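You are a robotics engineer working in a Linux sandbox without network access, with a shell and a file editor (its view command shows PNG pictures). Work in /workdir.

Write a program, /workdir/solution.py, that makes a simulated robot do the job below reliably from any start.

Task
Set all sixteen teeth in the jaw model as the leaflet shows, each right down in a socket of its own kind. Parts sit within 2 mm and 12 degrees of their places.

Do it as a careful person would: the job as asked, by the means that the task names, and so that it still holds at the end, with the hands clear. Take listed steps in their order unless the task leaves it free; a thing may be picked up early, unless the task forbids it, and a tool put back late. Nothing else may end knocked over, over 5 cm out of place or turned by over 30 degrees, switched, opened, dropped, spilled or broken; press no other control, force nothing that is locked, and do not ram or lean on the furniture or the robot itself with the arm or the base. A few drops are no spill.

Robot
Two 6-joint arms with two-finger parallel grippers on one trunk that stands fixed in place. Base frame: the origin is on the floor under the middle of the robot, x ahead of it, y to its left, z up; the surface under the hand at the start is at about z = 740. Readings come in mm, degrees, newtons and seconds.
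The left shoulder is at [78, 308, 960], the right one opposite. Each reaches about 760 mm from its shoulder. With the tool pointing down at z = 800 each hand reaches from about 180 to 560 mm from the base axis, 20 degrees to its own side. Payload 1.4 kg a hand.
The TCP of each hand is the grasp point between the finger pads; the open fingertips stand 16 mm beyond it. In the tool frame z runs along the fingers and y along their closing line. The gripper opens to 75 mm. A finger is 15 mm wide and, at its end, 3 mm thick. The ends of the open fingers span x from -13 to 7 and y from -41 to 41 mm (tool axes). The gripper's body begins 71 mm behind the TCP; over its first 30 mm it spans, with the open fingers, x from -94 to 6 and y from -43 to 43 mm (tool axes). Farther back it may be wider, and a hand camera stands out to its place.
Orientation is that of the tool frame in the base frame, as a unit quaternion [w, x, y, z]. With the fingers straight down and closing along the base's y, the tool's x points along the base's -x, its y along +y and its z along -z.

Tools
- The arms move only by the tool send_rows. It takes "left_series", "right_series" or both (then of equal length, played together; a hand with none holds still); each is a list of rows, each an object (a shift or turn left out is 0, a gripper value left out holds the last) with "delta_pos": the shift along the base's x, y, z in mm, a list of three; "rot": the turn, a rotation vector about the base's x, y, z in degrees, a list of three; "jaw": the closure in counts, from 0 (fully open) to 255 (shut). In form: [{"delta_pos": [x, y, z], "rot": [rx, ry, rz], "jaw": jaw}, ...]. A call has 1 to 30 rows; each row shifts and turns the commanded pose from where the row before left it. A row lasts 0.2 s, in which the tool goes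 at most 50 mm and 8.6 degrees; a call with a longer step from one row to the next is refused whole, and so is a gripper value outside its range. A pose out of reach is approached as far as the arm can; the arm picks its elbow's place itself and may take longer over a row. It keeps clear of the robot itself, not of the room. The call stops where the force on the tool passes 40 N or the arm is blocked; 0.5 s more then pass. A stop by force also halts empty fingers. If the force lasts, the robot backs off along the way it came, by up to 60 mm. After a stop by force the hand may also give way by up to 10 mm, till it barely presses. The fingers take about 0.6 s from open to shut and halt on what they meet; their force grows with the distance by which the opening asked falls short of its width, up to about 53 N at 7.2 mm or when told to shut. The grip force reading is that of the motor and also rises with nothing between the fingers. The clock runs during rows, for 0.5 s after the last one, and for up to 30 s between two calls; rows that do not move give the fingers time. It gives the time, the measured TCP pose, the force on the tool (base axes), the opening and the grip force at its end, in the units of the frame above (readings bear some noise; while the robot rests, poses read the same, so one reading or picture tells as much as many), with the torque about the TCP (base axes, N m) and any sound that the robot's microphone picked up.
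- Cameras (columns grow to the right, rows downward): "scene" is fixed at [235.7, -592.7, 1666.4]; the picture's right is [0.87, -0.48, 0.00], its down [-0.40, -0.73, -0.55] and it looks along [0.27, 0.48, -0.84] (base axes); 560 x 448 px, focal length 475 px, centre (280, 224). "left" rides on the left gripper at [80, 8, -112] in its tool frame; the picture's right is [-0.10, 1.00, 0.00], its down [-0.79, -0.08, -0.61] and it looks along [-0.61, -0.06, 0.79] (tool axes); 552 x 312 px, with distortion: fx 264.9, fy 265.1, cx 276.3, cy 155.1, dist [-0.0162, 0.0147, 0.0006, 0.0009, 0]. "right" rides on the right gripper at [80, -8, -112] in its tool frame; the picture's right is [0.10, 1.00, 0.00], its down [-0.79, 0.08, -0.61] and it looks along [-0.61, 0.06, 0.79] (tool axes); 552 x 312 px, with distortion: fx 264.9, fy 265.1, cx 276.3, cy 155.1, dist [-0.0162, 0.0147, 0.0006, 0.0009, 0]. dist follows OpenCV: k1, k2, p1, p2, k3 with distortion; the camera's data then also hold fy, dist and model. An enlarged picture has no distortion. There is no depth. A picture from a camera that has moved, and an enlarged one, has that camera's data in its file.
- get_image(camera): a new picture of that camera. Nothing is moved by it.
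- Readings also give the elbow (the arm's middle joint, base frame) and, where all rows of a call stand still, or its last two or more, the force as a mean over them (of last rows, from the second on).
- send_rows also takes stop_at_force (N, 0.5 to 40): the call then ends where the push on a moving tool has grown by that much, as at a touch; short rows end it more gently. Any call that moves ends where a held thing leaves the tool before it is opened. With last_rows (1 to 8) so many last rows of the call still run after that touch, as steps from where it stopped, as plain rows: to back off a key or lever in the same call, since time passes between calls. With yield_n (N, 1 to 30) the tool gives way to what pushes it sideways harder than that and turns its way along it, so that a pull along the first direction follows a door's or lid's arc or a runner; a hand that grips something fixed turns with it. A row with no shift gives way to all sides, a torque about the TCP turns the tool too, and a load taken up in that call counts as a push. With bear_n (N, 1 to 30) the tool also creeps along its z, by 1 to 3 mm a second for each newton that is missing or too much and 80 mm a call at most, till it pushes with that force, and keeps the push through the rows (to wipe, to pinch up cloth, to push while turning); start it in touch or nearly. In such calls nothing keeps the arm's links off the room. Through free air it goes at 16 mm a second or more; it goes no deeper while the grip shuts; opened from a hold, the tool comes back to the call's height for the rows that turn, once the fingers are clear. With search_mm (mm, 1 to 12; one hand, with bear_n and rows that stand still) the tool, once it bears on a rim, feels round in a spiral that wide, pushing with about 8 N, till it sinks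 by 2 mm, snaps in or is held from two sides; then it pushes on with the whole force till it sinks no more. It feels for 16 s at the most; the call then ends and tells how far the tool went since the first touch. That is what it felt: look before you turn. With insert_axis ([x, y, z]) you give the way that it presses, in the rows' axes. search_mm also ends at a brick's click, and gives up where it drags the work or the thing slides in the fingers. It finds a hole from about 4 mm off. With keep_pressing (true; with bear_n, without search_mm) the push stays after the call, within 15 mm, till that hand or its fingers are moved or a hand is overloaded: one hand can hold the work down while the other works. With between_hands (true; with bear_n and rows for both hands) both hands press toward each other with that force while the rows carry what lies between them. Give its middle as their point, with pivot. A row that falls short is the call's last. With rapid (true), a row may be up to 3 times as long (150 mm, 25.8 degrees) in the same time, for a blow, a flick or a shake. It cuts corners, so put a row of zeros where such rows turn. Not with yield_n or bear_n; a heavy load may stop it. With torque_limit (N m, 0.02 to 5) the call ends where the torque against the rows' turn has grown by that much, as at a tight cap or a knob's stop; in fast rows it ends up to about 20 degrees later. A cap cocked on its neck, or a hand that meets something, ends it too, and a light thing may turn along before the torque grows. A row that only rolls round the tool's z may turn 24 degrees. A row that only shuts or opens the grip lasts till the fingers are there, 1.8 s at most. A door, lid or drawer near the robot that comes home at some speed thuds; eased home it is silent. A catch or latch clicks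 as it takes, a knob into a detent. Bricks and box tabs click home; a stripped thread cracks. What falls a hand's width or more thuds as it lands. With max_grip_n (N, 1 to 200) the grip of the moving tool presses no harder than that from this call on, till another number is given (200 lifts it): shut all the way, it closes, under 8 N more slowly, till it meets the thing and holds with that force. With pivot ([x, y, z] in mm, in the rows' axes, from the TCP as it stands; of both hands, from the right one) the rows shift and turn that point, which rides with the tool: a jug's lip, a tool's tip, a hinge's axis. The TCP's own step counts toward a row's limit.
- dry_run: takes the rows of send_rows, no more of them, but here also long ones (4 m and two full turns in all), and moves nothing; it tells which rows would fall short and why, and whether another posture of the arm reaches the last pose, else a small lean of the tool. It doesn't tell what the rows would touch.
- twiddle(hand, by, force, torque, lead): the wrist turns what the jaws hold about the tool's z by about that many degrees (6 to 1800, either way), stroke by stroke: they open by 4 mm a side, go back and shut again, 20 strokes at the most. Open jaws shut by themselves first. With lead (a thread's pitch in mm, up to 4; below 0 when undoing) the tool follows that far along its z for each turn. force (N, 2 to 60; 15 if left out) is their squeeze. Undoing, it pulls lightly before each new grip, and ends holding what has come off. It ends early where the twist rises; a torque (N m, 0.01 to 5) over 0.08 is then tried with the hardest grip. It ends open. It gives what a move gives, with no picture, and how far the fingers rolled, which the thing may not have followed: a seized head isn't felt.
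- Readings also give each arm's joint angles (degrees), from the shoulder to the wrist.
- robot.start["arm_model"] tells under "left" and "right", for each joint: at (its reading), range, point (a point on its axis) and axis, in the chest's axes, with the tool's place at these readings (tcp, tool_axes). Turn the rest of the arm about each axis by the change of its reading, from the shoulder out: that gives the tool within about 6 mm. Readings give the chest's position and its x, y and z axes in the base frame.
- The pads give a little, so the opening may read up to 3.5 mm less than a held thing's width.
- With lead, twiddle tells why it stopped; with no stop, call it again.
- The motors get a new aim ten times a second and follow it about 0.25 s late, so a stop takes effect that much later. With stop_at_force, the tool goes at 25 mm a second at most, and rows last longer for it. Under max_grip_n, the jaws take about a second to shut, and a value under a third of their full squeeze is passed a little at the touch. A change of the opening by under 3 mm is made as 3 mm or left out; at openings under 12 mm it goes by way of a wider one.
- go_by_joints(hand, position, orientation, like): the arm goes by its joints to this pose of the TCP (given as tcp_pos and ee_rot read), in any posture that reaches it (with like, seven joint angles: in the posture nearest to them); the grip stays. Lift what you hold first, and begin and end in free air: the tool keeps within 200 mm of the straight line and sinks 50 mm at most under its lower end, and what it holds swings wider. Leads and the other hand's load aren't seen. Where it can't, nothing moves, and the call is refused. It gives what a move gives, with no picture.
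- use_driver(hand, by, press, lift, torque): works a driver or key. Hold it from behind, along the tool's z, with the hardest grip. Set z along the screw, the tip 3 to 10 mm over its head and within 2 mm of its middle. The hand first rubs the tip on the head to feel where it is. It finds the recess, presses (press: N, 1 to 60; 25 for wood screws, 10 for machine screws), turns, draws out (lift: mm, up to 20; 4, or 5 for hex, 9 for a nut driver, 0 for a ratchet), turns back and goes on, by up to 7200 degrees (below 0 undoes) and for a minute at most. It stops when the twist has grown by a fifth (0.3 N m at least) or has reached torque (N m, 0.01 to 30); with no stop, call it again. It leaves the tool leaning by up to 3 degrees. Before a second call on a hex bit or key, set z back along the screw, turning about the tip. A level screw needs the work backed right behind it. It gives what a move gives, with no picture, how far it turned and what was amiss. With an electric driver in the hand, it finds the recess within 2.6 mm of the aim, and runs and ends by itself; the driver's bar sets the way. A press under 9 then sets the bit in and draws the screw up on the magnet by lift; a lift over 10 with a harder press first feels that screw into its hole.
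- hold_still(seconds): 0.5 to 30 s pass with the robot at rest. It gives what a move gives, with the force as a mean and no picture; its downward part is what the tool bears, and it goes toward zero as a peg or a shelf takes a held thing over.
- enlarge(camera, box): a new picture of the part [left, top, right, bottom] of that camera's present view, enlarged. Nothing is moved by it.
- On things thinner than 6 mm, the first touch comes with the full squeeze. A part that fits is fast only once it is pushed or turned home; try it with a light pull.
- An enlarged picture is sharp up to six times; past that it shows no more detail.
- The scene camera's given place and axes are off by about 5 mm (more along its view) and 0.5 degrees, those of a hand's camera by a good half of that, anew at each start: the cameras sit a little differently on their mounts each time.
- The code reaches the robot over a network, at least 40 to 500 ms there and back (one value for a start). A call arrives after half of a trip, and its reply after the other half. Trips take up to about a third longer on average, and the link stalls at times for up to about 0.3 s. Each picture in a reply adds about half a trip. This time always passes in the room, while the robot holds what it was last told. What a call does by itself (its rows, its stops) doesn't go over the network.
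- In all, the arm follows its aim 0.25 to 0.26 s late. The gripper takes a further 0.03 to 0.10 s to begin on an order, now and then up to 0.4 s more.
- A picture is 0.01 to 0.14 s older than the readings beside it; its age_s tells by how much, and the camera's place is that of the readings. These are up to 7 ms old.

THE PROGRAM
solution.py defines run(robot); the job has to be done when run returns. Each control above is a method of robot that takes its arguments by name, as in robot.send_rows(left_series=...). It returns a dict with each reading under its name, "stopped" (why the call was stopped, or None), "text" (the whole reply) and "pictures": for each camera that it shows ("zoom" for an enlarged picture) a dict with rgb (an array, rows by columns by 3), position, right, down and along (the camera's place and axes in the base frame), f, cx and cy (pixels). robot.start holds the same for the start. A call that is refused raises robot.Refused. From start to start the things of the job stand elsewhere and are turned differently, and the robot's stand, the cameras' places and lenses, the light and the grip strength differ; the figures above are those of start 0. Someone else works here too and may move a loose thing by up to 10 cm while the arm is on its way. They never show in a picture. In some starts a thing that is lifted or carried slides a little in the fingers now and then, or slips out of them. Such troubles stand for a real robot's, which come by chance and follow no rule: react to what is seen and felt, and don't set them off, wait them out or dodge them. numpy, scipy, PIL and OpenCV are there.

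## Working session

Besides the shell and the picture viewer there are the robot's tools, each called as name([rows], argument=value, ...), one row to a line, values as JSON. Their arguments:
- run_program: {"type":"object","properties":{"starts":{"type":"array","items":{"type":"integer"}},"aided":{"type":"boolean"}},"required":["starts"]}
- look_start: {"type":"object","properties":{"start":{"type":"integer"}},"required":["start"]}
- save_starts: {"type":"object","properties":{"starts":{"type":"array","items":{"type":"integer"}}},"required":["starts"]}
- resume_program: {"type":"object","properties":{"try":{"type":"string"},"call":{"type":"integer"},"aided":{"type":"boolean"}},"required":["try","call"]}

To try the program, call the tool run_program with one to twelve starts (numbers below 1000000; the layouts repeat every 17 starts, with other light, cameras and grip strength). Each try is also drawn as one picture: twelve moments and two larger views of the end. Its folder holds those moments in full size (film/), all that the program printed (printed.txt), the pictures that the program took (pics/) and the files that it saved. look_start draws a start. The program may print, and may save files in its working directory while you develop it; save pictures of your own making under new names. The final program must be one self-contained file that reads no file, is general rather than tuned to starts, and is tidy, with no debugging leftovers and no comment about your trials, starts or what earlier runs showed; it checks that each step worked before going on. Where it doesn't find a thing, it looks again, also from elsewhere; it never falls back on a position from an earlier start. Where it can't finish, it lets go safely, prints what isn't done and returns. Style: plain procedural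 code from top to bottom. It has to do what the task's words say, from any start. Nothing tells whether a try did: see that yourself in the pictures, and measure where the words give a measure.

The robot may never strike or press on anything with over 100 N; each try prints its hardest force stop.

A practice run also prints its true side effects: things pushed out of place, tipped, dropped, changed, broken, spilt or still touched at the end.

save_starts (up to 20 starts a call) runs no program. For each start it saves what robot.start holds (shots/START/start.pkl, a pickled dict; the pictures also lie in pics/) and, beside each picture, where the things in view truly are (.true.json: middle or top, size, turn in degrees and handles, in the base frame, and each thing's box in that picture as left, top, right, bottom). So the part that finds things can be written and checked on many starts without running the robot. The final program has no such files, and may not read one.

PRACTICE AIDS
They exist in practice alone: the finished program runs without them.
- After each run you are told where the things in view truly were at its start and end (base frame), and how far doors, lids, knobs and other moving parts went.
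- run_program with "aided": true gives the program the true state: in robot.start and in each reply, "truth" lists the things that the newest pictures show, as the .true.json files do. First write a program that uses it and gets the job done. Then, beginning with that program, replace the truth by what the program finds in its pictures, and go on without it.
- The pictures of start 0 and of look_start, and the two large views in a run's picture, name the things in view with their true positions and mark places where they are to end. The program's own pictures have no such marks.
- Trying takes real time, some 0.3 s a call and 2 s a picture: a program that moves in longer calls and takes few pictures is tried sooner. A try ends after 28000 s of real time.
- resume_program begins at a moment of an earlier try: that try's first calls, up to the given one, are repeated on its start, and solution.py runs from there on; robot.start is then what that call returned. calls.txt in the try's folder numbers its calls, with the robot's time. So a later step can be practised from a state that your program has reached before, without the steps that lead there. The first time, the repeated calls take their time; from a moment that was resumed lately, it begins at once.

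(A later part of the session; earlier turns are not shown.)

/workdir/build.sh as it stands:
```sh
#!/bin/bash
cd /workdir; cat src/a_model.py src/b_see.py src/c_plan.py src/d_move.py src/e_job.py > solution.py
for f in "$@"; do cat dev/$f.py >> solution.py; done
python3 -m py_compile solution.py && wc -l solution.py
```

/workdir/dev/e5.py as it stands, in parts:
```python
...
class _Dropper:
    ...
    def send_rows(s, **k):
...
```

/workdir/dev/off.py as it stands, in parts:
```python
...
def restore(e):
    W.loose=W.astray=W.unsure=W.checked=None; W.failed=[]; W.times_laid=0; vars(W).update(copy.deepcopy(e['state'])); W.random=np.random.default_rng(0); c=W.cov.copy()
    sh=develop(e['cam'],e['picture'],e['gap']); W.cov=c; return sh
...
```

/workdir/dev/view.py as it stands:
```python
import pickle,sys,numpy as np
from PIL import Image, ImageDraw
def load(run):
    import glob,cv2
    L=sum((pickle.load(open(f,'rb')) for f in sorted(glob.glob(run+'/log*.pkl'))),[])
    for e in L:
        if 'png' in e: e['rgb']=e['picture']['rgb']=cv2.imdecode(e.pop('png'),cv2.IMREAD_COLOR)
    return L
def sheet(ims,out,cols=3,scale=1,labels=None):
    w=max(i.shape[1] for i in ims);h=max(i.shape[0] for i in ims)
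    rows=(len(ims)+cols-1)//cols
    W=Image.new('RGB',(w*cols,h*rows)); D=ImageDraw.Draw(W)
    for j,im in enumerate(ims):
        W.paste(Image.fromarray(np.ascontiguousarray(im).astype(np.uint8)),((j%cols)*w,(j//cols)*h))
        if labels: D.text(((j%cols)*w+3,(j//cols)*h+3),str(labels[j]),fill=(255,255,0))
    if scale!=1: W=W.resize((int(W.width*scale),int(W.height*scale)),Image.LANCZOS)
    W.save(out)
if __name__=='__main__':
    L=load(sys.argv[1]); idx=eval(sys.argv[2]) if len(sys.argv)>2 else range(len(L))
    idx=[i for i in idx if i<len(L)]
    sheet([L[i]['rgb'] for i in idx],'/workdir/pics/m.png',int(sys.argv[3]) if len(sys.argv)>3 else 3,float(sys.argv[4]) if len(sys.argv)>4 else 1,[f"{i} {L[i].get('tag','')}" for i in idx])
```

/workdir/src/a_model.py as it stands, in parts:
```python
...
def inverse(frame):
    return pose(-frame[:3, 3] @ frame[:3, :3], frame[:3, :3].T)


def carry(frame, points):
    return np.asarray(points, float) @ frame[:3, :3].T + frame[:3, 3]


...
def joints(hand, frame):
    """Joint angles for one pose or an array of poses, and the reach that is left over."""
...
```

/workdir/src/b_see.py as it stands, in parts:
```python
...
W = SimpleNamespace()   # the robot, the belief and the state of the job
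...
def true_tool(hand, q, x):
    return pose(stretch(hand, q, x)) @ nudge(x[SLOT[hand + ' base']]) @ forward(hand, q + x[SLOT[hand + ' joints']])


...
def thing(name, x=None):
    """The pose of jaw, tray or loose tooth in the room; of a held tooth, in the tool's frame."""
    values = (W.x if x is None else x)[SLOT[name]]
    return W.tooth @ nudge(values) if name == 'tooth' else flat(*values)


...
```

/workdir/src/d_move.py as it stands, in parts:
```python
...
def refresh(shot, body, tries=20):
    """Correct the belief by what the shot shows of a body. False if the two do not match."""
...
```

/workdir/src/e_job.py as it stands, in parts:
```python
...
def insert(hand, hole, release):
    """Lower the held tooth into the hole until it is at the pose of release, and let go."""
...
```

run_program(starts=[3401,3403,3405,3407,3409,3411,3413,170004,510010,888888,250001,654321])

```text
start 3401: the program ran to its end; ended at 887 s after 461 calls; force stops 0; side effects: none; picture: runs/026_start3401/film.png
truly, at the start (base frame, mm): incisor tooth middle [447.0, -360.0, 776.0], turned -84.0 degrees; incisor tooth middle [459.0, 334.0, 776.0], turned -121.0 degrees; incisor tooth middle [485.0, 250.0, 776.0], turned -121.0 degrees; incisor tooth middle [507.0, -296.0, 776.0], turned -84.0 degrees; canine tooth middle [545.0, 349.0, 778.0], turned -121.0 degrees; canine tooth middle [452.0, -418.0, 778.0], turned -84.0 degrees; premolar tooth middle [428.0, 284.0, 774.0], turned -121.0 degrees; premolar tooth middle [435.0, -245.0, 774.0], turned -84.0 degrees; premolar tooth middle [512.0, -354.0, 774.0], turned -84.0 degrees; premolar tooth middle [455.0, 200.0, 774.0], turned -121.0 degrees; molar tooth middle [489.0, 383.0, 773.0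], turned -121.0 degrees; molar tooth middle [518.0, -411.0, 773.0], turned -84.0 degrees; molar tooth middle [441.0, -302.0, 773.0], turned -84.0 degrees; molar tooth middle [515.0, 299.0, 773.0], turned -121.0 degrees; wisdom tooth middle [501.0, -238.0, 772.0], turned -84.0 degrees; wisdom tooth middle [398.0, 235.0, 772.0], turned -121.0 degrees
truly, at the end (base frame, mm): incisor tooth middle [496.0, 21.0, 802.0], turned 61.0 degrees; incisor tooth middle [488.0, -19.0, 802.0], turned 97.0 degrees; incisor tooth middle [492.0, -40.0, 802.0], turned 111.0 degrees; incisor tooth middle [489.0, 2.0, 802.0], turned 77.0 degrees; canine tooth middle [512.0, 38.0, 804.0], turned -146.0 degrees; canine tooth middle [505.0, -58.0, 804.0], turned -42.0 degrees; premolar tooth middle [534.0, 49.0, 800.0], turned -158.0 degrees; premolar tooth middle [525.0, -73.0, 800.0], turned 149.0 degrees; premolar tooth middle [547.0, -84.0, 800.0], turned -24.0 degrees; premolar tooth middle [557.0, 57.0, 800.0], turned -164.0 degrees; molar tooth middle [587.0, 64.0, 799.0], turned -169.0 degrees; molar tooth middle [610.0, -107.0, 799.0], turned -16.0 degrees; molar tooth middle [575.0, -95.0, 799.0], turned -18.0 degrees; molar tooth middle [623.0, 71.0, 799.0], turned -171.0 degrees; wisdom tooth middle [642.0, -116.0, 798.0], turned 164.0 degrees; wisdom tooth middle [657.0, 75.0, 798.0], turned -172.0 degrees
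All sixteen teeth are set.

start 3403: the program ran to its end; ended at 836 s after 478 calls; force stops 0; side effects: none; picture: runs/026_start3403/film.png
truly, at the start (base frame, mm): incisor tooth middle [341.0, -401.0, 776.0], turned -116.0 degrees; incisor tooth middle [545.0, 179.0, 776.0], turned -72.0 degrees; incisor tooth middle [625.0, 143.0, 776.0], turned -72.0 degrees; incisor tooth middle [426.0, -378.0, 776.0], turned -116.0 degrees; canine tooth middle [590.0, 254.0, 778.0], turned -72.0 degrees; canine tooth middle [316.0, -453.0, 778.0], turned -116.0 degrees; premolar tooth middle [563.0, 123.0, 774.0], turned -72.0 degrees; premolar tooth middle [392.0, -297.0, 774.0], turned -116.0 degrees; premolar tooth middle [401.0, -430.0, 774.0], turned -116.0 degrees; premolar tooth middle [643.0, 88.0, 774.0], turned -72.0 degrees; molar tooth middle [527.0, 234.0, 773.0], turned -72.0 degrees; molar tooth middle [375.0, -482.0, 773.0], turned -116.0 degrees; molar tooth middle [367.0, -349.0, 773.0], turned -116.0 degrees; molar tooth middle [608.0, 199.0, 773.0], turned -72.0 degrees; wisdom tooth middle [452.0, -326.0, 772.0], turned -116.0 degrees; wisdom tooth middle [580.0, 68.0, 772.0], turned -72.0 degrees
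truly, at the end (base frame, mm): incisor tooth middle [491.0, -103.0, 802.0], turned 69.0 degrees; incisor tooth middle [488.0, -144.0, 802.0], turned -78.0 degrees; incisor tooth middle [487.0, -123.0, 802.0], turned -97.0 degrees; incisor tooth middle [502.0, -85.0, 802.0], turned -129.0 degrees; canine tooth middle [498.0, -165.0, 804.0], turned -52.0 degrees; canine tooth middle [521.0, -71.0, 804.0], turned -156.0 degrees; premolar tooth middle [568.0, -59.0, 800.0], turned 6.0 degrees; premolar tooth middle [515.0, -182.0, 800.0], turned 140.0 degrees; premolar tooth middle [534.0, -196.0, 800.0], turned 147.0 degrees; premolar tooth middle [544.0, -63.0, 800.0], turned 13.0 degrees; molar tooth middle [598.0, -58.0, 799.0], turned -178.0 degrees; molar tooth middle [593.0, -230.0, 799.0], turned -27.0 degrees; molar tooth middle [560.0, -212.0, 799.0], turned 151.0 degrees; molar tooth middle [635.0, -57.0, 799.0], turned -1.0 degrees; wisdom tooth middle [669.0, -58.0, 798.0], turned 179.0 degrees; wisdom tooth middle [623.0, -244.0, 798.0], turned -27.0 degrees
molar: the tray 1 does not look as expected
All sixteen teeth are set.

start 3405: the program ran to its end; ended at 794 s after 443 calls; force stops 0; side effects: none; picture: runs/026_start3405/film.png
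truly, at the start (base frame, mm): incisor tooth middle [496.0, -308.0, 776.0], turned -81.0 degrees; incisor tooth middle [521.0, 378.0, 776.0], turned -63.0 degrees; incisor tooth middle [606.0, 355.0, 776.0], turned -63.0 degrees; incisor tooth middle [552.0, -241.0, 776.0], turned -81.0 degrees; canine tooth middle [554.0, 459.0, 778.0], turned -63.0 degrees; canine tooth middle [505.0, -365.0, 778.0], turned -81.0 degrees; premolar tooth middle [547.0, 326.0, 774.0], turned -63.0 degrees; premolar tooth middle [478.0, -194.0, 774.0], turned -81.0 degrees; premolar tooth middle [561.0, -298.0, 774.0], turned -81.0 degrees; premolar tooth middle [632.0, 303.0, 774.0], turned -63.0 degrees; molar tooth middle [495.0, 429.0, 773.0], turned -63.0 degrees; molar tooth middle [570.0, -355.0, 773.0], turned -81.0 degrees; molar tooth middle [487.0, -251.0, 773.0], turned -81.0 degrees; molar tooth middle [580.0, 407.0, 773.0], turned -63.0 degrees; wisdom tooth middle [543.0, -183.0, 772.0], turned -81.0 degrees; wisdom tooth middle [573.0, 274.0, 772.0], turned -63.0 degrees
truly, at the end (base frame, mm): incisor tooth middle [495.0, 55.0, 802.0], turned 85.0 degrees; incisor tooth middle [495.0, 34.0, 802.0], turned -80.0 degrees; incisor tooth middle [502.0, 15.0, 802.0], turned -63.0 degrees; incisor tooth middle [499.0, 76.0, 802.0], turned 67.0 degrees; canine tooth middle [518.0, -3.0, 804.0], turned -35.0 degrees; canine tooth middle [513.0, 94.0, 804.0], turned 42.0 degrees; premolar tooth middle [534.0, 108.0, 800.0], turned 28.0 degrees; premolar tooth middle [539.0, -14.0, 800.0], turned 156.0 degrees; premolar tooth middle [561.0, -23.0, 800.0], turned -17.0 degrees; premolar tooth middle [555.0, 118.0, 800.0], turned 22.0 degrees; molar tooth middle [584.0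, 128.0, 799.0], turned 18.0 degrees; molar tooth middle [627.0, -38.0, 799.0], turned -11.0 degrees; molar tooth middle [591.0, -30.0, 799.0], turned -13.0 degrees; molar tooth middle [619.0, 140.0, 799.0], turned 16.0 degrees; wisdom tooth middle [660.0, -44.0, 798.0], turned -10.0 degrees; wisdom tooth middle [652.0, 148.0, 798.0], turned 15.0 degrees
All sixteen teeth are set.

start 3407: the program ran to its end; ended at 682 s after 422 calls; force stops 0; side effects: none; picture: runs/026_start3407/film.png
truly, at the start (base frame, mm): incisor tooth middle [438.0, -206.0, 776.0], turned -88.0 degrees; incisor tooth middle [424.0, 443.0, 776.0], turned -41.0 degrees; incisor tooth middle [511.0, 454.0, 776.0], turned -41.0 degrees; incisor tooth middle [503.0, -146.0, 776.0], turned -88.0 degrees; canine tooth middle [424.0, 531.0, 778.0], turned -41.0 degrees; canine tooth middle [440.0, -264.0, 778.0], turned -88.0 degrees; premolar tooth middle [467.0, 404.0, 774.0], turned -41.0 degrees; premolar tooth middle [435.0, -90.0, 774.0], turned -88.0 degrees; premolar tooth middle [504.0, -204.0, 774.0], turned -88.0 degrees; premolar tooth middle [555.0, 416.0, 774.0], turned -41.0 degrees; molar tooth middle [380.0, 481.0, 773.0], turned -41.0 degrees; molar tooth middle [506.0, -262.0, 773.0], turned -88.0 degrees; molar tooth middle [437.0, -148.0, 773.0], turned -88.0 degrees; molar tooth middle [467.0, 492.0, 773.0], turned -41.0 degrees; wisdom tooth middle [501.0, -88.0, 772.0], turned -88.0 degrees; wisdom tooth middle [511.0, 366.0, 772.0], turned -41.0 degrees
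truly, at the end (base frame, mm): incisor tooth middle [477.0, 111.0, 802.0], turned -69.0 degrees; incisor tooth middle [487.0, 93.0, 802.0], turned -51.0 degrees; incisor tooth middle [473.0, 153.0, 802.0], turned -102.0 degrees; canine tooth middle [505.0, 79.0, 804.0], turned -25.0 degrees; premolar tooth middle [529.0, 72.0, 800.0], turned -13.0 degrees; premolar tooth middle [520.0, 205.0, 800.0], turned 33.0 degrees; premolar tooth middle [552.0, 68.0, 800.0], turned 174.0 degrees; molar tooth middle [546.0, 220.0, 799.0], turned 29.0 degrees; molar tooth middle [583.0, 66.0, 799.0], turned 175.0 degrees; molar tooth middle [620.0, 65.0, 799.0], turned 0.0 degrees; molar tooth middle [579.0, 238.0, 799.0], turned 26.0 degrees; wisdom tooth middle [609.0, 253.0, 798.0], turned 26.0 degrees; wisdom tooth middle [653.0, 65.0, 798.0], turned 1.0 degrees; tooth holder middle [467.0, 448.0, 758.0], turned -41.0 degrees
All sixteen teeth are set.

start 3409: the program ran to its end; ended at 761 s after 457 calls; force stops 0; side effects: none; picture: runs/026_start3409/film.png
truly, at the start (base frame, mm): incisor tooth middle [430.0, -217.0, 776.0], turned -109.0 degrees; incisor tooth middle [522.0, 427.0, 776.0], turned -97.0 degrees; incisor tooth middle [580.0, 361.0, 776.0], turned -97.0 degrees; incisor tooth middle [511.0, -183.0, 776.0], turned -109.0 degrees; canine tooth middle [595.0, 476.0, 778.0], turned -97.0 degrees; canine tooth middle [411.0, -272.0, 778.0], turned -109.0 degrees; premolar tooth middle [514.0, 370.0, 774.0], turned -97.0 degrees; premolar tooth middle [467.0, -107.0, 774.0], turned -109.0 degrees; premolar tooth middle [492.0, -238.0, 774.0], turned -109.0 degrees; premolar tooth middle [572.0, 304.0, 774.0], turned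 -97.0 degrees; molar tooth middle [529.0, 485.0, 773.0], turned -97.0 degrees; molar tooth middle [474.0, -293.0, 773.0], turned -109.0 degrees; molar tooth middle [448.0, -162.0, 773.0], turned -109.0 degrees; molar tooth middle [587.0, 419.0, 773.0], turned -97.0 degrees; wisdom tooth middle [529.0, -128.0, 772.0], turned -109.0 degrees; yellow filler cap middle [221.0, 718.0, 748.0], turned 10.0 degrees
truly, at the end (base frame, mm): incisor tooth middle [494.0, 127.0, 802.0], turned -104.0 degrees; incisor tooth middle [495.0, 85.0, 802.0], turned 107.0 degrees; incisor tooth middle [504.0, 67.0, 802.0], turned 125.0 degrees; incisor tooth middle [491.0, 106.0, 802.0], turned -88.0 degrees; canine tooth middle [521.0, 52.0, 804.0], turned 152.0 degrees; canine tooth middle [505.0, 147.0, 804.0], turned -132.0 degrees; premolar tooth middle [523.0, 163.0, 800.0], turned -144.0 degrees; premolar tooth middle [568.0, 38.0, 800.0], turned 170.0 degrees; premolar tooth middle [544.0, 43.0, 800.0], turned 163.0 degrees; premolar tooth middle [543.0, 177.0, 800.0], turned -150.0 degrees; molar tooth middle [571.0, 190.0, 799.0], turned -155.0 degrees; molar tooth middle [598.0, 34.0, 799.0], turned 175.0 degrees; molar tooth middle [635.0, 31.0, 799.0], turned -3.0 degrees; molar tooth middle [604.0, 205.0, 799.0], turned -156.0 degrees; wisdom tooth middle [636.0, 218.0, 798.0], turned -158.0 degrees; wisdom tooth middle [669.0, 29.0, 798.0], turned 177.0 degrees
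All sixteen teeth are set.

start 3411: the program ran to its end; ended at 724 s after 417 calls; force stops 0; side effects: none; picture: runs/026_start3411/film.png
truly, at the start (base frame, mm): incisor tooth middle [459.0, -216.0, 776.0], turned -66.0 degrees; incisor tooth middle [363.0, 407.0, 776.0], turned -42.0 degrees; incisor tooth middle [450.0, 417.0, 776.0], turned -42.0 degrees; incisor tooth middle [495.0, -136.0, 776.0], turned -66.0 degrees; canine tooth middle [365.0, 495.0, 778.0], turned -42.0 degrees; canine tooth middle [482.0, -269.0, 778.0], turned -66.0 degrees; premolar tooth middle [406.0, 368.0, 774.0], turned -42.0 degrees; premolar tooth middle [411.0, -111.0, 774.0], turned -66.0 degrees; premolar tooth middle [519.0, -189.0, 774.0], turned -66.0 degrees; premolar tooth middle [493.0, 378.0, 774.0], turned -42.0 degrees; molar tooth middle [320.0, 446.0, 773.0], turned -42.0 degrees; molar tooth middle [543.0, -242.0, 773.0], turned -66.0 degrees; molar tooth middle [435.0, -163.0, 773.0], turned -66.0 degrees; molar tooth middle [407.0, 456.0, 773.0], turned -42.0 degrees; wisdom tooth middle [471.0, -83.0, 772.0], turned -66.0 degrees; wisdom tooth middle [449.0, 329.0, 772.0], turned -42.0 degrees
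truly, at the end (base frame, mm): incisor tooth middle [482.0, 149.0, 802.0], turned 76.0 degrees; incisor tooth middle [480.0, 128.0, 802.0], turned -87.0 degrees; incisor tooth middle [484.0, 108.0, 802.0], turned -71.0 degrees; incisor tooth middle [493.0, 89.0, 802.0], turned -53.0 degrees; canine tooth middle [511.0, 74.0, 804.0], turned -27.0 degrees; canine tooth middle [493.0, 169.0, 804.0], turned 49.0 degrees; premolar tooth middle [511.0, 185.0, 800.0], turned 38.0 degrees; premolar tooth middle [534.0, 66.0, 800.0], turned -15.0 degrees; premolar tooth middle [558.0, 61.0, 800.0], turned -8.0 degrees; premolar tooth middle [531.0, 199.0, 800.0], turned 31.0 degrees; molar tooth middle [558.0, 214.0, 799.0], turned 26.0 degrees; molar tooth middle [589.0, 57.0, 799.0], turned -4.0 degrees; molar tooth middle [625.0, 56.0, 799.0], turned -2.0 degrees; molar tooth middle [591.0, 230.0, 799.0], turned 24.0 degrees; wisdom tooth middle [659.0, 54.0, 798.0], turned -1.0 degrees; wisdom tooth middle [622.0, 243.0, 798.0], turned 23.0 degrees
All sixteen teeth are set.

start 3413: the program ran to its end; ended at 744 s after 429 calls; force stops 0; side effects: none; picture: runs/026_start3413/film.png
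truly, at the start (base frame, mm): incisor tooth middle [497.0, -208.0, 776.0], turned -96.0 degrees; incisor tooth middle [455.0, 466.0, 776.0], turned -88.0 degrees; incisor tooth middle [523.0, 410.0, 776.0], turned -88.0 degrees; incisor tooth middle [569.0, -157.0, 776.0], turned -96.0 degrees; canine tooth middle [519.0, 526.0, 778.0], turned -88.0 degrees; canine tooth middle [491.0, -265.0, 778.0], turned -96.0 degrees; premolar tooth middle [457.0, 408.0, 774.0], turned -88.0 degrees; premolar tooth middle [509.0, -92.0, 774.0], turned -96.0 degrees; premolar tooth middle [563.0, -214.0, 774.0], turned -96.0 degrees; premolar tooth middle [525.0, 352.0, 774.0], turned -88.0 degrees; molar tooth middle [453.0, 524.0, 773.0], turned -88.0 degrees; molar tooth middle [557.0, -272.0, 773.0], turned -96.0 degrees; molar tooth middle [503.0, -150.0, 773.0], turned -96.0 degrees; molar tooth middle [521.0, 468.0, 773.0], turned -88.0 degrees; wisdom tooth middle [574.0, -99.0, 772.0], turned -96.0 degrees; wisdom tooth middle [459.0, 350.0, 772.0], turned -88.0 degrees
truly, at the end (base frame, mm): incisor tooth middle [498.0, 133.0, 802.0], turned -83.0 degrees; incisor tooth middle [503.0, 113.0, 802.0], turned 111.0 degrees; incisor tooth middle [513.0, 95.0, 802.0], turned 130.0 degrees; incisor tooth middle [499.0, 154.0, 802.0], turned -102.0 degrees; canine tooth middle [532.0, 81.0, 804.0], turned 156.0 degrees; canine tooth middle [509.0, 175.0, 804.0], turned -128.0 degrees; premolar tooth middle [555.0, 74.0, 800.0], turned 167.0 degrees; premolar tooth middle [526.0, 192.0, 800.0], turned -140.0 degrees; premolar tooth middle [579.0, 70.0, 800.0], turned 174.0 degrees; premolar tooth middle [545.0, 207.0, 800.0], turned -146.0 degrees; molar tooth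 middle [572.0, 223.0, 799.0], turned -151.0 degrees; molar tooth middle [609.0, 68.0, 799.0], turned 178.0 degrees; molar tooth middle [604.0, 240.0, 799.0], turned 27.0 degrees; molar tooth middle [646.0, 68.0, 799.0], turned -179.0 degrees; wisdom tooth middle [634.0, 255.0, 798.0], turned -153.0 degrees; wisdom tooth middle [680.0, 69.0, 798.0], turned -179.0 degrees
All sixteen teeth are set.

start 170004: the program ran to its end; ended at 808 s after 459 calls; force stops 0; side effects: none; picture: runs/026_start170004/film.png
truly, at the start (base frame, mm): incisor tooth middle [497.0, -406.0, 776.0], turned -85.0 degrees; incisor tooth middle [476.0, 252.0, 776.0], turned -92.0 degrees; incisor tooth middle [541.0, 192.0, 776.0], turned -92.0 degrees; incisor tooth middle [558.0, -342.0, 776.0], turned -85.0 degrees; canine tooth middle [544.0, 308.0, 778.0], turned -92.0 degrees; canine tooth middle [503.0, -464.0, 778.0], turned -85.0 degrees; premolar tooth middle [475.0, 194.0, 774.0], turned -92.0 degrees; premolar tooth middle [487.0, -290.0, 774.0], turned -85.0 degrees; premolar tooth middle [563.0, -400.0, 774.0], turned -85.0 degrees; premolar tooth middle [539.0, 134.0, 774.0], turned -92.0 degrees; molar tooth middle [478.0, 310.0, 773.0], turned -92.0 degrees; molar tooth middle [568.0, -458.0, 773.0], turned -85.0 degrees; molar tooth middle [492.0, -348.0, 773.0], turned -85.0 degrees; molar tooth middle [542.0, 250.0, 773.0], turned -92.0 degrees; wisdom tooth middle [553.0, -284.0, 772.0], turned -85.0 degrees; wisdom tooth middle [473.0, 136.0, 772.0], turned -92.0 degrees
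truly, at the end (base frame, mm): incisor tooth middle [500.0, -48.0, 802.0], turned 77.0 degrees; incisor tooth middle [501.0, -89.0, 802.0], turned -73.0 degrees; incisor tooth middle [498.0, -69.0, 802.0], turned -89.0 degrees; incisor tooth middle [508.0, -29.0, 802.0], turned 59.0 degrees; canine tooth middle [514.0, -108.0, 804.0], turned 136.0 degrees; canine tooth middle [524.0, -13.0, 804.0], turned 31.0 degrees; premolar tooth middle [546.0, -3.0, 800.0], turned 20.0 degrees; premolar tooth middle [534.0, -124.0, 800.0], turned -32.0 degrees; premolar tooth middle [554.0, -135.0, 800.0], turned -26.0 degrees; premolar tooth middle [569.0, 5.0, 800.0], turned 13.0 degrees; molar tooth middle [599.0, 11.0, 799.0], turned -170.0 degrees; molar tooth middle [617.0, -161.0, 799.0], turned -19.0 degrees; molar tooth middle [583.0, -148.0, 799.0], turned -21.0 degrees; molar tooth middle [636.0, 16.0, 799.0], turned 5.0 degrees; wisdom tooth middle [649.0, -171.0, 798.0], turned -19.0 degrees; wisdom tooth middle [669.0, 20.0, 798.0], turned 7.0 degrees
wisdom tooth: the fingers did not close on the tooth
All sixteen teeth are set.

start 510010: the program ran to its end; ended at 762 s after 471 calls; force stops 0; side effects: none; picture: runs/026_start510010/film.png
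truly, at the start (base frame, mm): incisor tooth middle [467.0, -342.0, 776.0], turned -122.0 degrees; incisor tooth middle [524.0, 291.0, 776.0], turned -85.0 degrees; incisor tooth middle [595.0, 239.0, 776.0], turned -85.0 degrees; incisor tooth middle [554.0, -328.0, 776.0], turned -122.0 degrees; canine tooth middle [585.0, 355.0, 778.0], turned -85.0 degrees; canine tooth middle [437.0, -391.0, 778.0], turned -122.0 degrees; premolar tooth middle [529.0, 234.0, 774.0], turned -85.0 degrees; premolar tooth middle [529.0, -243.0, 774.0], turned -122.0 degrees; premolar tooth middle [523.0, -377.0, 774.0], turned -122.0 degrees; premolar tooth middle [600.0, 181.0, 774.0], turned -85.0 degrees; molar tooth middle [520.0, 349.0, 773.0], turned -85.0 degrees; molar tooth middle [492.0, -426.0, 773.0], turned -122.0 degrees; molar tooth middle [498.0, -293.0, 773.0], turned -122.0 degrees; molar tooth middle [590.0, 297.0, 773.0], turned -85.0 degrees; wisdom tooth middle [585.0, -279.0, 772.0], turned -122.0 degrees; wisdom tooth middle [534.0, 176.0, 772.0], turned -85.0 degrees
truly, at the end (base frame, mm): incisor tooth middle [511.0, -39.0, 802.0], turned -104.0 degrees; incisor tooth middle [512.0, -80.0, 802.0], turned -72.0 degrees; incisor tooth middle [508.0, -59.0, 802.0], turned -89.0 degrees; incisor tooth middle [518.0, -19.0, 802.0], turned -121.0 degrees; canine tooth middle [535.0, -3.0, 804.0], turned -150.0 degrees; canine tooth middle [525.0, -99.0, 804.0], turned 135.0 degrees; premolar tooth middle [557.0, 7.0, 800.0], turned 20.0 degrees; premolar tooth middle [544.0, -114.0, 800.0], turned 147.0 degrees; premolar tooth middle [565.0, -126.0, 800.0], turned 154.0 degrees; premolar tooth middle [580.0, 14.0, 800.0], turned 14.0 degrees; molar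 tooth middle [610.0, 20.0, 799.0], turned -171.0 degrees; molar tooth middle [627.0, -151.0, 799.0], turned 160.0 degrees; molar tooth middle [593.0, -138.0, 799.0], turned 158.0 degrees; molar tooth middle [647.0, 25.0, 799.0], turned 7.0 degrees; wisdom tooth middle [659.0, -162.0, 798.0], turned 161.0 degrees; wisdom tooth middle [680.0, 29.0, 798.0], turned 7.0 degrees
All sixteen teeth are set.

start 888888: the program ran to its end; ended at 765 s after 443 calls; force stops 0; side effects: none; picture: runs/026_start888888/film.png
truly, at the start (base frame, mm): incisor tooth middle [430.0, -217.0, 776.0], turned -109.0 degrees; incisor tooth middle [522.0, 427.0, 776.0], turned -97.0 degrees; incisor tooth middle [580.0, 361.0, 776.0], turned -97.0 degrees; incisor tooth middle [511.0, -183.0, 776.0], turned -109.0 degrees; canine tooth middle [595.0, 476.0, 778.0], turned -97.0 degrees; canine tooth middle [411.0, -272.0, 778.0], turned -109.0 degrees; premolar tooth middle [514.0, 370.0, 774.0], turned -97.0 degrees; premolar tooth middle [467.0, -107.0, 774.0], turned -109.0 degrees; premolar tooth middle [492.0, -238.0, 774.0], turned -109.0 degrees; premolar tooth middle [572.0, 304.0, 774.0], turned -97.0 degrees; molar tooth middle [529.0, 485.0, 773.0], turned -97.0 degrees; molar tooth middle [474.0, -293.0, 773.0], turned -109.0 degrees; molar tooth middle [448.0, -162.0, 773.0], turned -109.0 degrees; molar tooth middle [587.0, 419.0, 773.0], turned -97.0 degrees; wisdom tooth middle [529.0, -128.0, 772.0], turned -109.0 degrees; wisdom tooth middle [507.0, 312.0, 772.0], turned -97.0 degrees
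truly, at the end (base frame, mm): incisor tooth middle [494.0, 127.0, 802.0], turned -105.0 degrees; incisor tooth middle [495.0, 86.0, 802.0], turned 109.0 degrees; incisor tooth middle [504.0, 67.0, 802.0], turned 125.0 degrees; incisor tooth middle [492.0, 106.0, 802.0], turned -91.0 degrees; canine tooth middle [521.0, 52.0, 804.0], turned 152.0 degrees; canine tooth middle [505.0, 147.0, 804.0], turned -133.0 degrees; premolar tooth middle [523.0, 163.0, 800.0], turned -144.0 degrees; premolar tooth middle [568.0, 38.0, 800.0], turned 171.0 degrees; premolar tooth middle [544.0, 43.0, 800.0], turned 164.0 degrees; premolar tooth middle [544.0, 177.0, 800.0], turned -150.0 degrees; molar tooth middle [570.0, 190.0, 799.0], turned -155.0 degrees; molar tooth middle [598.0, 33.0, 799.0], turned 174.0 degrees; molar tooth middle [635.0, 31.0, 799.0], turned -3.0 degrees; molar tooth middle [604.0, 206.0, 799.0], turned -157.0 degrees; wisdom tooth middle [635.0, 218.0, 798.0], turned -157.0 degrees; wisdom tooth middle [669.0, 29.0, 798.0], turned 177.0 degrees
All sixteen teeth are set.

start 250001: the program ran to its end; ended at 794 s after 439 calls; force stops 0; side effects: none; picture: runs/026_start250001/film.png
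truly, at the start (base frame, mm): incisor tooth middle [383.0, -367.0, 776.0], turned -120.0 degrees; incisor tooth middle [510.0, 288.0, 776.0], turned -127.0 degrees; incisor tooth middle [528.0, 202.0, 776.0], turned -127.0 degrees; incisor tooth middle [469.0, -349.0, 776.0], turned -120.0 degrees; canine tooth middle [598.0, 294.0, 778.0], turned -127.0 degrees; canine tooth middle [354.0, -417.0, 778.0], turned -120.0 degrees; premolar tooth middle [475.0, 242.0, 774.0], turned -127.0 degrees; premolar tooth middle [440.0, -266.0, 774.0], turned -120.0 degrees; premolar tooth middle [440.0, -400.0, 774.0], turned -120.0 degrees; premolar tooth middle [493.0, 156.0, 774.0], turned -127.0 degrees; molar tooth middle [546.0, 334.0, 773.0], turned -127.0 degrees; molar tooth middle [411.0, -450.0, 773.0], turned -120.0 degrees; molar tooth middle [411.0, -316.0, 773.0], turned -120.0 degrees; molar tooth middle [563.0, 248.0, 773.0], turned -127.0 degrees; wisdom tooth middle [498.0, -299.0, 772.0], turned -120.0 degrees; wisdom tooth middle [440.0, 196.0, 772.0], turned -127.0 degrees
truly, at the end (base frame, mm): incisor tooth middle [502.0, -52.0, 802.0], turned -103.0 degrees; incisor tooth middle [503.0, -94.0, 802.0], turned 109.0 degrees; incisor tooth middle [500.0, -73.0, 802.0], turned 91.0 degrees; incisor tooth middle [510.0, -33.0, 802.0], turned -122.0 degrees; canine tooth middle [516.0, -113.0, 804.0], turned 136.0 degrees; canine tooth middle [526.0, -17.0, 804.0], turned 32.0 degrees; premolar tooth middle [549.0, -6.0, 800.0], turned -160.0 degrees; premolar tooth middle [536.0, -128.0, 800.0], turned 147.0 degrees; premolar tooth middle [556.0, -140.0, 800.0], turned 154.0 degrees; premolar tooth middle [572.0, 1.0, 800.0], turned -167.0 degrees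; molar tooth middle [601.0, 6.0, 799.0], turned -170.0 degrees; molar tooth middle [619.0, -165.0, 799.0], turned 161.0 degrees; molar tooth middle [584.0, -152.0, 799.0], turned 158.0 degrees; molar tooth middle [638.0, 12.0, 799.0], turned -172.0 degrees; wisdom tooth middle [651.0, -176.0, 798.0], turned 161.0 degrees; wisdom tooth middle [671.0, 15.0, 798.0], turned -174.0 degrees
All sixteen teeth are set.

start 654321: the program ran to its end; ended at 737 s after 424 calls; force stops 0; side effects: none; picture: runs/026_start654321/film.png
truly, at the start (base frame, mm): incisor tooth middle [323.0, -346.0, 776.0], turned -101.0 degrees; incisor tooth middle [458.0, 281.0, 776.0], turned -102.0 degrees; incisor tooth middle [510.0, 210.0, 776.0], turned -102.0 degrees; incisor tooth middle [398.0, -301.0, 776.0], turned -101.0 degrees; canine tooth middle [534.0, 324.0, 778.0], turned -102.0 degrees; canine tooth middle [312.0, -403.0, 778.0], turned -101.0 degrees; premolar tooth middle [445.0, 224.0, 774.0], turned -102.0 degrees; premolar tooth middle [344.0, -232.0, 774.0], turned -101.0 degrees; premolar tooth middle [388.0, -358.0, 774.0], turned -101.0 degrees; premolar tooth middle [498.0, 153.0, 774.0], turned -102.0 degrees; molar tooth middle [470.0, 337.0, 773.0], turned -102.0 degrees; molar tooth middle [377.0, -415.0, 773.0], turned -101.0 degrees; molar tooth middle [334.0, -289.0, 773.0], turned -101.0 degrees; molar tooth middle [522.0, 267.0, 773.0], turned -102.0 degrees; wisdom tooth middle [409.0, -244.0, 772.0], turned -101.0 degrees; wisdom tooth middle [433.0, 167.0, 772.0], turned -102.0 degrees
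truly, at the end (base frame, mm): incisor tooth middle [496.0, -31.0, 802.0], turned 55.0 degrees; incisor tooth middle [484.0, -71.0, 802.0], turned 88.0 degrees; incisor tooth middle [487.0, -91.0, 802.0], turned 106.0 degrees; incisor tooth middle [487.0, -50.0, 802.0], turned -107.0 degrees; canine tooth middle [498.0, -112.0, 804.0], turned 133.0 degrees; canine tooth middle [513.0, -16.0, 804.0], turned -151.0 degrees; premolar tooth middle [536.0, -7.0, 800.0], turned -164.0 degrees; premolar tooth middle [517.0, -128.0, 800.0], turned 145.0 degrees; premolar tooth middle [537.0, -141.0, 800.0], turned -29.0 degrees; premolar tooth middle [560.0, -1.0, 800.0], turned 10.0 degrees; molar tooth middle [627.0, 6.0, 799.0], turned -176.0 degrees; molar tooth middle [598.0, -169.0, 799.0], turned -23.0 degrees; molar tooth middle [565.0, -154.0, 799.0], turned -24.0 degrees; molar tooth middle [590.0, 3.0, 799.0], turned -174.0 degrees; wisdom tooth middle [660.0, 8.0, 798.0], turned 3.0 degrees; wisdom tooth middle [629.0, -181.0, 798.0], turned 157.0 degrees
All sixteen teeth are set.
```

```bash
cd /workdir && python3 - <<'E'
import sys,glob,cv2; sys.path.insert(0,'dev')
from view import sheet
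f=sorted(glob.glob('runs/026_start3407/pics/*.png'))[-2:]+sorted(glob.glob('runs/026_start3407/film/*.png'))[-1:]
sheet([cv2.imread(a)[:,:,::-1].copy() for a in f],'pics/m.png',3,0.9,[a[-12:] for a in f])
E
./build.sh hooks e10
```

```text
1562 solution.py
```

View /workdir/pics/m.png

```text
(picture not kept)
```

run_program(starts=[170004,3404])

```text
start 170004: the program ran to its end; ended at 204 s after 114 calls; force stops 0; side effects: none; picture: runs/027_start170004/film.png
truly, at the start (base frame, mm): incisor tooth middle [497.0, -406.0, 776.0], turned -85.0 degrees; incisor tooth middle [476.0, 252.0, 776.0], turned -92.0 degrees; incisor tooth middle [541.0, 192.0, 776.0], turned -92.0 degrees; incisor tooth middle [558.0, -342.0, 776.0], turned -85.0 degrees; canine tooth middle [544.0, 308.0, 778.0], turned -92.0 degrees; canine tooth middle [503.0, -464.0, 778.0], turned -85.0 degrees; premolar tooth middle [475.0, 194.0, 774.0], turned -92.0 degrees; premolar tooth middle [487.0, -290.0, 774.0], turned -85.0 degrees; premolar tooth middle [563.0, -400.0, 774.0], turned -85.0 degrees; premolar tooth middle [539.0, 134.0, 774.0], turned -92.0 degrees; molar tooth middle [478.0, 310.0, 773.0], turned -92.0 degrees; molar tooth middle [568.0, -458.0, 773.0], turned -85.0 degrees; molar tooth middle [492.0, -348.0, 773.0], turned -85.0 degrees; molar tooth middle [542.0, 250.0, 773.0], turned -92.0 degrees; wisdom tooth middle [553.0, -284.0, 772.0], turned -85.0 degrees; wisdom tooth middle [473.0, 136.0, 772.0], turned -92.0 degrees
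truly, at the end (base frame, mm): incisor tooth middle [497.0, -406.0, 776.0], turned -85.0 degrees; incisor tooth middle [476.0, 252.0, 776.0], turned -92.0 degrees; incisor tooth middle [541.0, 192.0, 776.0], turned -92.0 degrees; canine tooth middle [544.0, 308.0, 778.0], turned -92.0 degrees; canine tooth middle [503.0, -464.0, 778.0], turned -85.0 degrees; premolar tooth middle [475.0, 194.0, 774.0], turned -92.0 degrees; premolar tooth middle [563.0, -400.0, 774.0], turned -85.0 degrees; premolar tooth middle [539.0, 134.0, 774.0], turned -92.0 degrees; molar tooth middle [478.0, 310.0, 773.0], turned -92.0 degrees; molar tooth middle [568.0, -458.0, 773.0], turned -85.0 degrees; molar tooth middle [492.0, -348.0, 773.0], turned -85.0 degrees; molar tooth middle [542.0, 250.0, 773.0], turned -92.0 degrees; wisdom tooth middle [669.0, 20.0, 798.0], turned 8.0 degrees; jaw model middle [600.0, -69.0, 785.0], turned -96.0 degrees; leaflet middle [876.0, -49.0, 873.0], turned -102.0 degrees; tooth holder middle [509.0, 222.0, 758.0], turned -92.0 degrees
wisdom tooth: the fingers did not close on the tooth

start 3404: the program ran to its end; ended at 160 s after 84 calls; force stops 0; side effects: none; picture: runs/027_start3404/film.png
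truly, at the start (base frame, mm): incisor tooth middle [497.0, -406.0, 776.0], turned -85.0 degrees; incisor tooth middle [477.0, 252.0, 776.0], turned -92.0 degrees; incisor tooth middle [541.0, 192.0, 776.0], turned -92.0 degrees; incisor tooth middle [558.0, -342.0, 776.0], turned -85.0 degrees; canine tooth middle [544.0, 308.0, 778.0], turned -92.0 degrees; canine tooth middle [503.0, -464.0, 778.0], turned -85.0 degrees; premolar tooth middle [475.0, 194.0, 774.0], turned -92.0 degrees; premolar tooth middle [487.0, -291.0, 774.0], turned -85.0 degrees; premolar tooth middle [563.0, -400.0, 774.0], turned -85.0 degrees; premolar tooth middle [539.0, 134.0, 774.0], turned -92.0 degrees; molar tooth middle [478.0, 310.0, 773.0], turned -92.0 degrees; molar tooth middle [568.0, -458.0, 773.0], turned -85.0 degrees; molar tooth middle [492.0, -348.0, 773.0], turned -85.0 degrees; molar tooth middle [543.0, 250.0, 773.0], turned -92.0 degrees; wisdom tooth middle [553.0, -285.0, 772.0], turned -85.0 degrees; wisdom tooth middle [473.0, 136.0, 772.0], turned -92.0 degrees
truly, at the end (base frame, mm): incisor tooth middle [477.0, 252.0, 776.0], turned -92.0 degrees; incisor tooth middle [541.0, 192.0, 776.0], turned -92.0 degrees; canine tooth middle [544.0, 308.0, 778.0], turned -92.0 degrees; canine tooth middle [503.0, -464.0, 778.0], turned -85.0 degrees; premolar tooth middle [475.0, 194.0, 774.0], turned -92.0 degrees; premolar tooth middle [563.0, -400.0, 774.0], turned -85.0 degrees; premolar tooth middle [539.0, 134.0, 774.0], turned -92.0 degrees; molar tooth middle [478.0, 310.0, 773.0], turned -92.0 degrees; molar tooth middle [568.0, -458.0, 773.0], turned -85.0 degrees; molar tooth middle [543.0, 250.0, 773.0], turned -92.0 degrees; wisdom tooth middle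 [669.0, 19.0, 798.0], turned -173.0 degrees; jaw model middle [600.0, -70.0, 785.0], turned -96.0 degrees; leaflet middle [876.0, -49.0, 873.0], turned -102.0 degrees; tooth holder middle [509.0, 222.0, 758.0], turned -92.0 degrees; yellow filler cap middle [410.0, 615.0, 748.0], turned -6.0 degrees; black thumb nut middle [388.0, 693.0, 747.0], turned -6.0 degrees
```

```bash
cd /workdir && ./build.sh && cmp solution.py dev/final_a.py; for s in 170004 3404; do sed -n '/CHECK_SEAT/,$p' runs/027_start$s/trace.txt | cut -c1-200 | head -20; done
```

```text
1465 solution.py
  CHECK_SEAT [0.0s call 62] jaw#15:wis True
  PLAN [0.3s call 62] 
PICK call 62 t 108.9 right tray 1#19:wis -> jaw#7:wis grip rot [158.19  -0.   -85.89] open 37 cost 3.7 seat [471.64 140.68 775.97] axis [0. 0. 1.] -> [670.43  26.33 802.01]
   pic 25 refresh share 0.66/361 att  tray 1 moved [-1.33  0.54  2.37]
      steer [ -0.09  93.44 -29.97] -> [ 0.35  0.99 -0.77] rot [-0.28  0.28 -0.25] F [-0.3, -1.5, 0.6] gap 37.0 t 121.3
   pic 26 refresh share 0.69/528 att  tray 1 moved [-1.64 -0.02  1.1 ]
      steer [ 0.4   2.44 -1.89] -> [-1.24  1.38 -1.58] rot [-0.08  0.15 -0.07] F [-1.4, -1.6, 1.7] gap 37.0 t 122.4
      steer [-1.24  1.38 -1.58] -> [-0.7  -0.05 -1.17] rot [-0.08  0.15 -0.06] F [1.1, 0.7, 1.6] gap 37.0 t 123.2
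      steer [ -0.7   -0.05 -24.17] -> [ -5.57  -1.07 -23.29] rot [-0.28  0.64  1.4 ] F [-2.8, -2.3, 8.7] gap 37.0 t 124.3
      steer [ -5.57  -1.07 -24.29] -> [ -7.1   -1.32 -24.  ] rot [-0.4   0.88  1.79] F [-2.1, -1.6, 13.0] gap 37.0 t 125.1
      steer [ -7.1   -1.32 -24.  ] -> [ -7.06  -1.57 -23.59] rot [-0.29  0.99  1.77] F [-4.5, -3.7, 14.3] gap 37.0 t 126.0
      steer [ -7.06  -1.57 -23.59] -> [ -7.14  -1.48 -23.49] rot [-0.29  0.99  1.75] F [-6.0, -4.0, 14.7] gap 37.0 t 126.8
      steer [ -7.14  -1.48 -23.49] -> [ -7.12  -1.54 -23.45] rot [-0.2   1.04  1.81] F [-1.4, -2.4, 15.5] gap 37.0 t 127.6
      steer [ 0.  0. 66.] -> [ 5.94 -1.52 25.27] rot [-0.09 -0.41 -2.61] F [1.0, 0.2, -1.0] gap 10.0 t 133.5
  BACK_OFF [0.0s call 78] 
   pic 27 refresh share 0.89/561 att  tray 1 moved [-2.88 -0.6   0.43]
   loose pics [27] share 1.00 [471.   141.3  776.61] root 0 [1.9s]
   pic 28 refresh share 0.85/483 att  tray 1 moved [ 1.77 -0.06  1.36]
   pic 29 refresh share 0.82/622 att  tray 1 moved [ 0.69 -0.36 -2.15]
   pic 30 refresh share 0.81/582 att  tray 1 moved [-1.14 -0.08  1.29]
  CHECK_SEAT [0.0s call 62] jaw#15:wis True
  PLAN [0.3s call 62] 
PICK call 62 t 121.3 right tray 1#19:wis -> jaw#7:wis grip rot [158.19  -0.   -85.89] open 37 cost 3.7 seat [473.73 134.46 775.96] axis [0. 0. 1.] -> [672.11  16.42 802.  ]
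   pic 25 refresh share 0.67/393 att  tray 1 moved [1.31 1.4  1.96]
      steer [  2.04  91.69 -31.88] -> [-0.28 -0.18 -4.65] rot [-0.17  0.33 -0.14] F [1.1, -0.6, 0.4] gap 36.7 t 131.7
   pic 26 refresh share 0.69/546 att  tray 1 moved [-1.13 -0.42  1.95]
      steer [-0.6   0.77 -4.97] -> [ 1.6  -0.74 -0.16] rot [ 0.24 -0.2  -0.17] F [-1.4, -1.2, 0.5] gap 36.7 t 133.2
      steer [ 1.6  -0.74 -0.16] -> [-0.88 -1.87 -0.97] rot [-0.48  0.38  0.03] F [4.5, 3.2, -0.4] gap 36.7 t 134.5
      steer [-0.88 -1.87 -0.97] -> [ 0.55 -0.89  1.42] rot [-0.3   0.06 -0.07] F [0.0, 0.4, -0.2] gap 36.7 t 135.5
      steer [  0.55  -0.89 -21.58] -> [ 1.33  0.44 -0.06] rot [ 0.28 -0.31 -0.07] F [-1.6, -0.8, 2.2] gap 36.7 t 136.7
      steer [ 1.33  0.44 -1.06] -> [0.79 0.2  0.34] rot [ 0.24 -0.35 -0.02] F [-4.0, -2.7, 1.4] gap 36.7 t 137.7
      steer [ 0.  0. 44.] -> [ 2.18  1.82 10.49] rot [ 0.5  -0.53  0.03] F [-0.1, 0.0, -0.7] gap 25.9 t 141.3
   pic 27 see_held share 0.70/103 att  held moved [-0.53  0.33  0.55] x [-0.39  0.25  0.56  1.66  0.71 -0.  ]
  PLACE cost [2.34] at [ 0.  0. 13.] rot [  0.  -0. 180.] gap 25.9
   pic 28 refresh share 0.84/224 att  jaw moved [-1.39 -1.79 -1.11]
      steer [106.98   8.54 -44.67] -> [-0.85 -2.02 -3.59] rot [-0.48  0.21  0.12] F [0.2, 0.3, 1.6] gap 25.9 t 152.0
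   pic 29 refresh share 1.00/62 att  jaw moved [-0.44 -0.07  0.91]
   pic 29 see_held share 0.55/103 att  held moved [-0.19  0.17  0.22] x [-0.13  0.15  0.28  0.28  1.11  0.02]
      steer [-0.98 -1.71 -8.38] -> [-0.4   0.74 -0.96] rot [-0.05  0.35  0.03] F [7.5, 4.8, -0.4] gap 25.9 t 153.7
      steer [ -0.4    0.74 -21.96] -> [-1.08  1.25 -1.67] rot [0.   0.3  0.15] F [1.4, 0.9, 0.8] gap 25.9 t 155.5
```

```bash
cd /workdir && sed -n 64,80p runs/027_start170004/calls.txt | tr '\n' ';'; cat > solution.py <<'E'
def run(robot):
    robot.get_image(camera='scene')
    robot.enlarge(camera='scene', box=[220, 110, 380, 240])
    robot.get_image(camera='right')
    robot.send_rows(left_series=[{'delta_pos': [5, -14, -4], 'rot': [0, 0, -5]}] * 22)
    robot.send_rows(left_series=[{'rot': [-3, -2.5, 0]}] * 3)
    robot.get_image(camera='left')
    robot.enlarge(camera='left', box=[140, 30, 412, 190])
E
cat > dev/t48.py <<'E'
exec(open('/workdir/dev/off.py').read())
for run,t0 in (('027_start170004',127.6),('027_start3404',137.7)):
    L=load('/workdir/runs/'+run); sh=restore(L[26]); refresh(sh,'tray 1')
    M=pickle.load(open(f'/workdir/runs/{run}/mov.pkl','rb')); m=min(M,key=lambda m:abs(m[0]-t0))
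    T=true_tool('right',joints('right',m[1]['right'][1])[0],W.x)
    print(m[1]['right'][2],'camera in jaw frame',carry(inverse(thing('jaw'))@T,(83,-8,-112)), (inverse(thing('jaw'))@T)[:3,1])
E
python3 dev/t48.py
```

```text
64 117.0 s send_rows;65 118.4 s send_rows;66 118.5 s enlarge;67 121.3 s send_rows;68 121.4 s enlarge;69 122.4 s send_rows;70 123.2 s send_rows;71 124.3 s send_rows;72 125.1 s send_rows;73 126.0 s send_rows;74 126.8 s send_rows;75 127.6 s send_rows;76 130.1 s send_rows;77 131.3 s send_rows;78 133.5 s send_rows;79 140.2 s send_rows;80 142.2 s send_rows;[37.5, 56.7, 0.0, 72.7, 5.1, 51.2, -34.4] camera in jaw frame [-26.34  45.8    5.29] [-1.   -0.05 -0.02]
[37.3, 59.0, 0.0, 73.3, 4.6, 49.6, -36.0] camera in jaw frame [-29.69  42.72 -17.67] [-1.   -0.08  0.01]
```

resume_program(try="027_start170004", call=74)

```text
start 170004: the program ran to its end; ended at 134 s after 7 calls; force stops 0; side effects: jaw base is still touched; picture: runs/028_start170004/film.png
truly, at the start (base frame, mm): incisor tooth middle [497.0, -406.0, 776.0], turned -85.0 degrees; incisor tooth middle [476.0, 252.0, 776.0], turned -92.0 degrees; incisor tooth middle [541.0, 192.0, 776.0], turned -92.0 degrees; incisor tooth middle [558.0, -342.0, 776.0], turned -85.0 degrees; canine tooth middle [544.0, 308.0, 778.0], turned -92.0 degrees; canine tooth middle [503.0, -464.0, 778.0], turned -85.0 degrees; premolar tooth middle [475.0, 194.0, 774.0], turned -92.0 degrees; premolar tooth middle [487.0, -290.0, 774.0], turned -85.0 degrees; premolar tooth middle [563.0, -400.0, 774.0], turned -85.0 degrees; premolar tooth middle [539.0, 134.0, 774.0], turned -92.0 degrees; molar tooth middle [478.0, 310.0, 773.0], turned -92.0 degrees; molar tooth middle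 [568.0, -458.0, 773.0], turned -85.0 degrees; molar tooth middle [492.0, -348.0, 773.0], turned -85.0 degrees; molar tooth middle [542.0, 250.0, 773.0], turned -92.0 degrees; wisdom tooth middle [553.0, -284.0, 772.0], turned -85.0 degrees; wisdom tooth middle [473.0, 136.0, 772.0], turned -92.0 degrees
truly, at the end (base frame, mm): incisor tooth middle [497.0, -406.0, 776.0], turned -85.0 degrees; incisor tooth middle [476.0, 252.0, 776.0], turned -92.0 degrees; incisor tooth middle [541.0, 192.0, 776.0], turned -92.0 degrees; incisor tooth middle [558.0, -342.0, 776.0], turned -85.0 degrees; canine tooth middle [544.0, 308.0, 778.0], turned -92.0 degrees; canine tooth middle [503.0, -464.0, 778.0], turned -85.0 degrees; premolar tooth middle [475.0, 194.0, 774.0], turned -92.0 degrees; premolar tooth middle [487.0, -290.0, 774.0], turned -85.0 degrees; premolar tooth middle [563.0, -400.0, 774.0], turned -85.0 degrees; premolar tooth middle [539.0, 134.0, 774.0], turned -92.0 degrees; molar tooth middle [478.0, 310.0, 773.0], turned -92.0 degrees; molar tooth middle [568.0, -458.0, 773.0], turned -85.0 degrees; molar tooth middle [492.0, -348.0, 773.0], turned -85.0 degrees; molar tooth middle [542.0, 250.0, 773.0], turned -92.0 degrees; wisdom tooth middle [649.0, -171.0, 798.0], turned -18.0 degrees; wisdom tooth middle [473.0, 136.0, 772.0], turned -92.0 degrees
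```

```bash
cd /workdir && ./build.sh && python3 - <<'E'
import sys,glob,cv2; sys.path.insert(0,'dev')
from view import sheet
f=sorted(glob.glob(sorted(glob.glob('runs/028*'))[0]+'/pics/*.png')); print(f)
f=f[-4:]
sheet([cv2.imread(a)[:,:,::-1].copy() for a in f],'pics/m.png',2,1,[a[-12:] for a in f])
E
```

```text
1465 solution.py
['runs/028_start170004/pics/094_scene.png', 'runs/028_start170004/pics/095_zoom.png', 'runs/028_start170004/pics/096_right.png', 'runs/028_start170004/pics/100_left.png', 'runs/028_start170004/pics/101_zoom.png']
```

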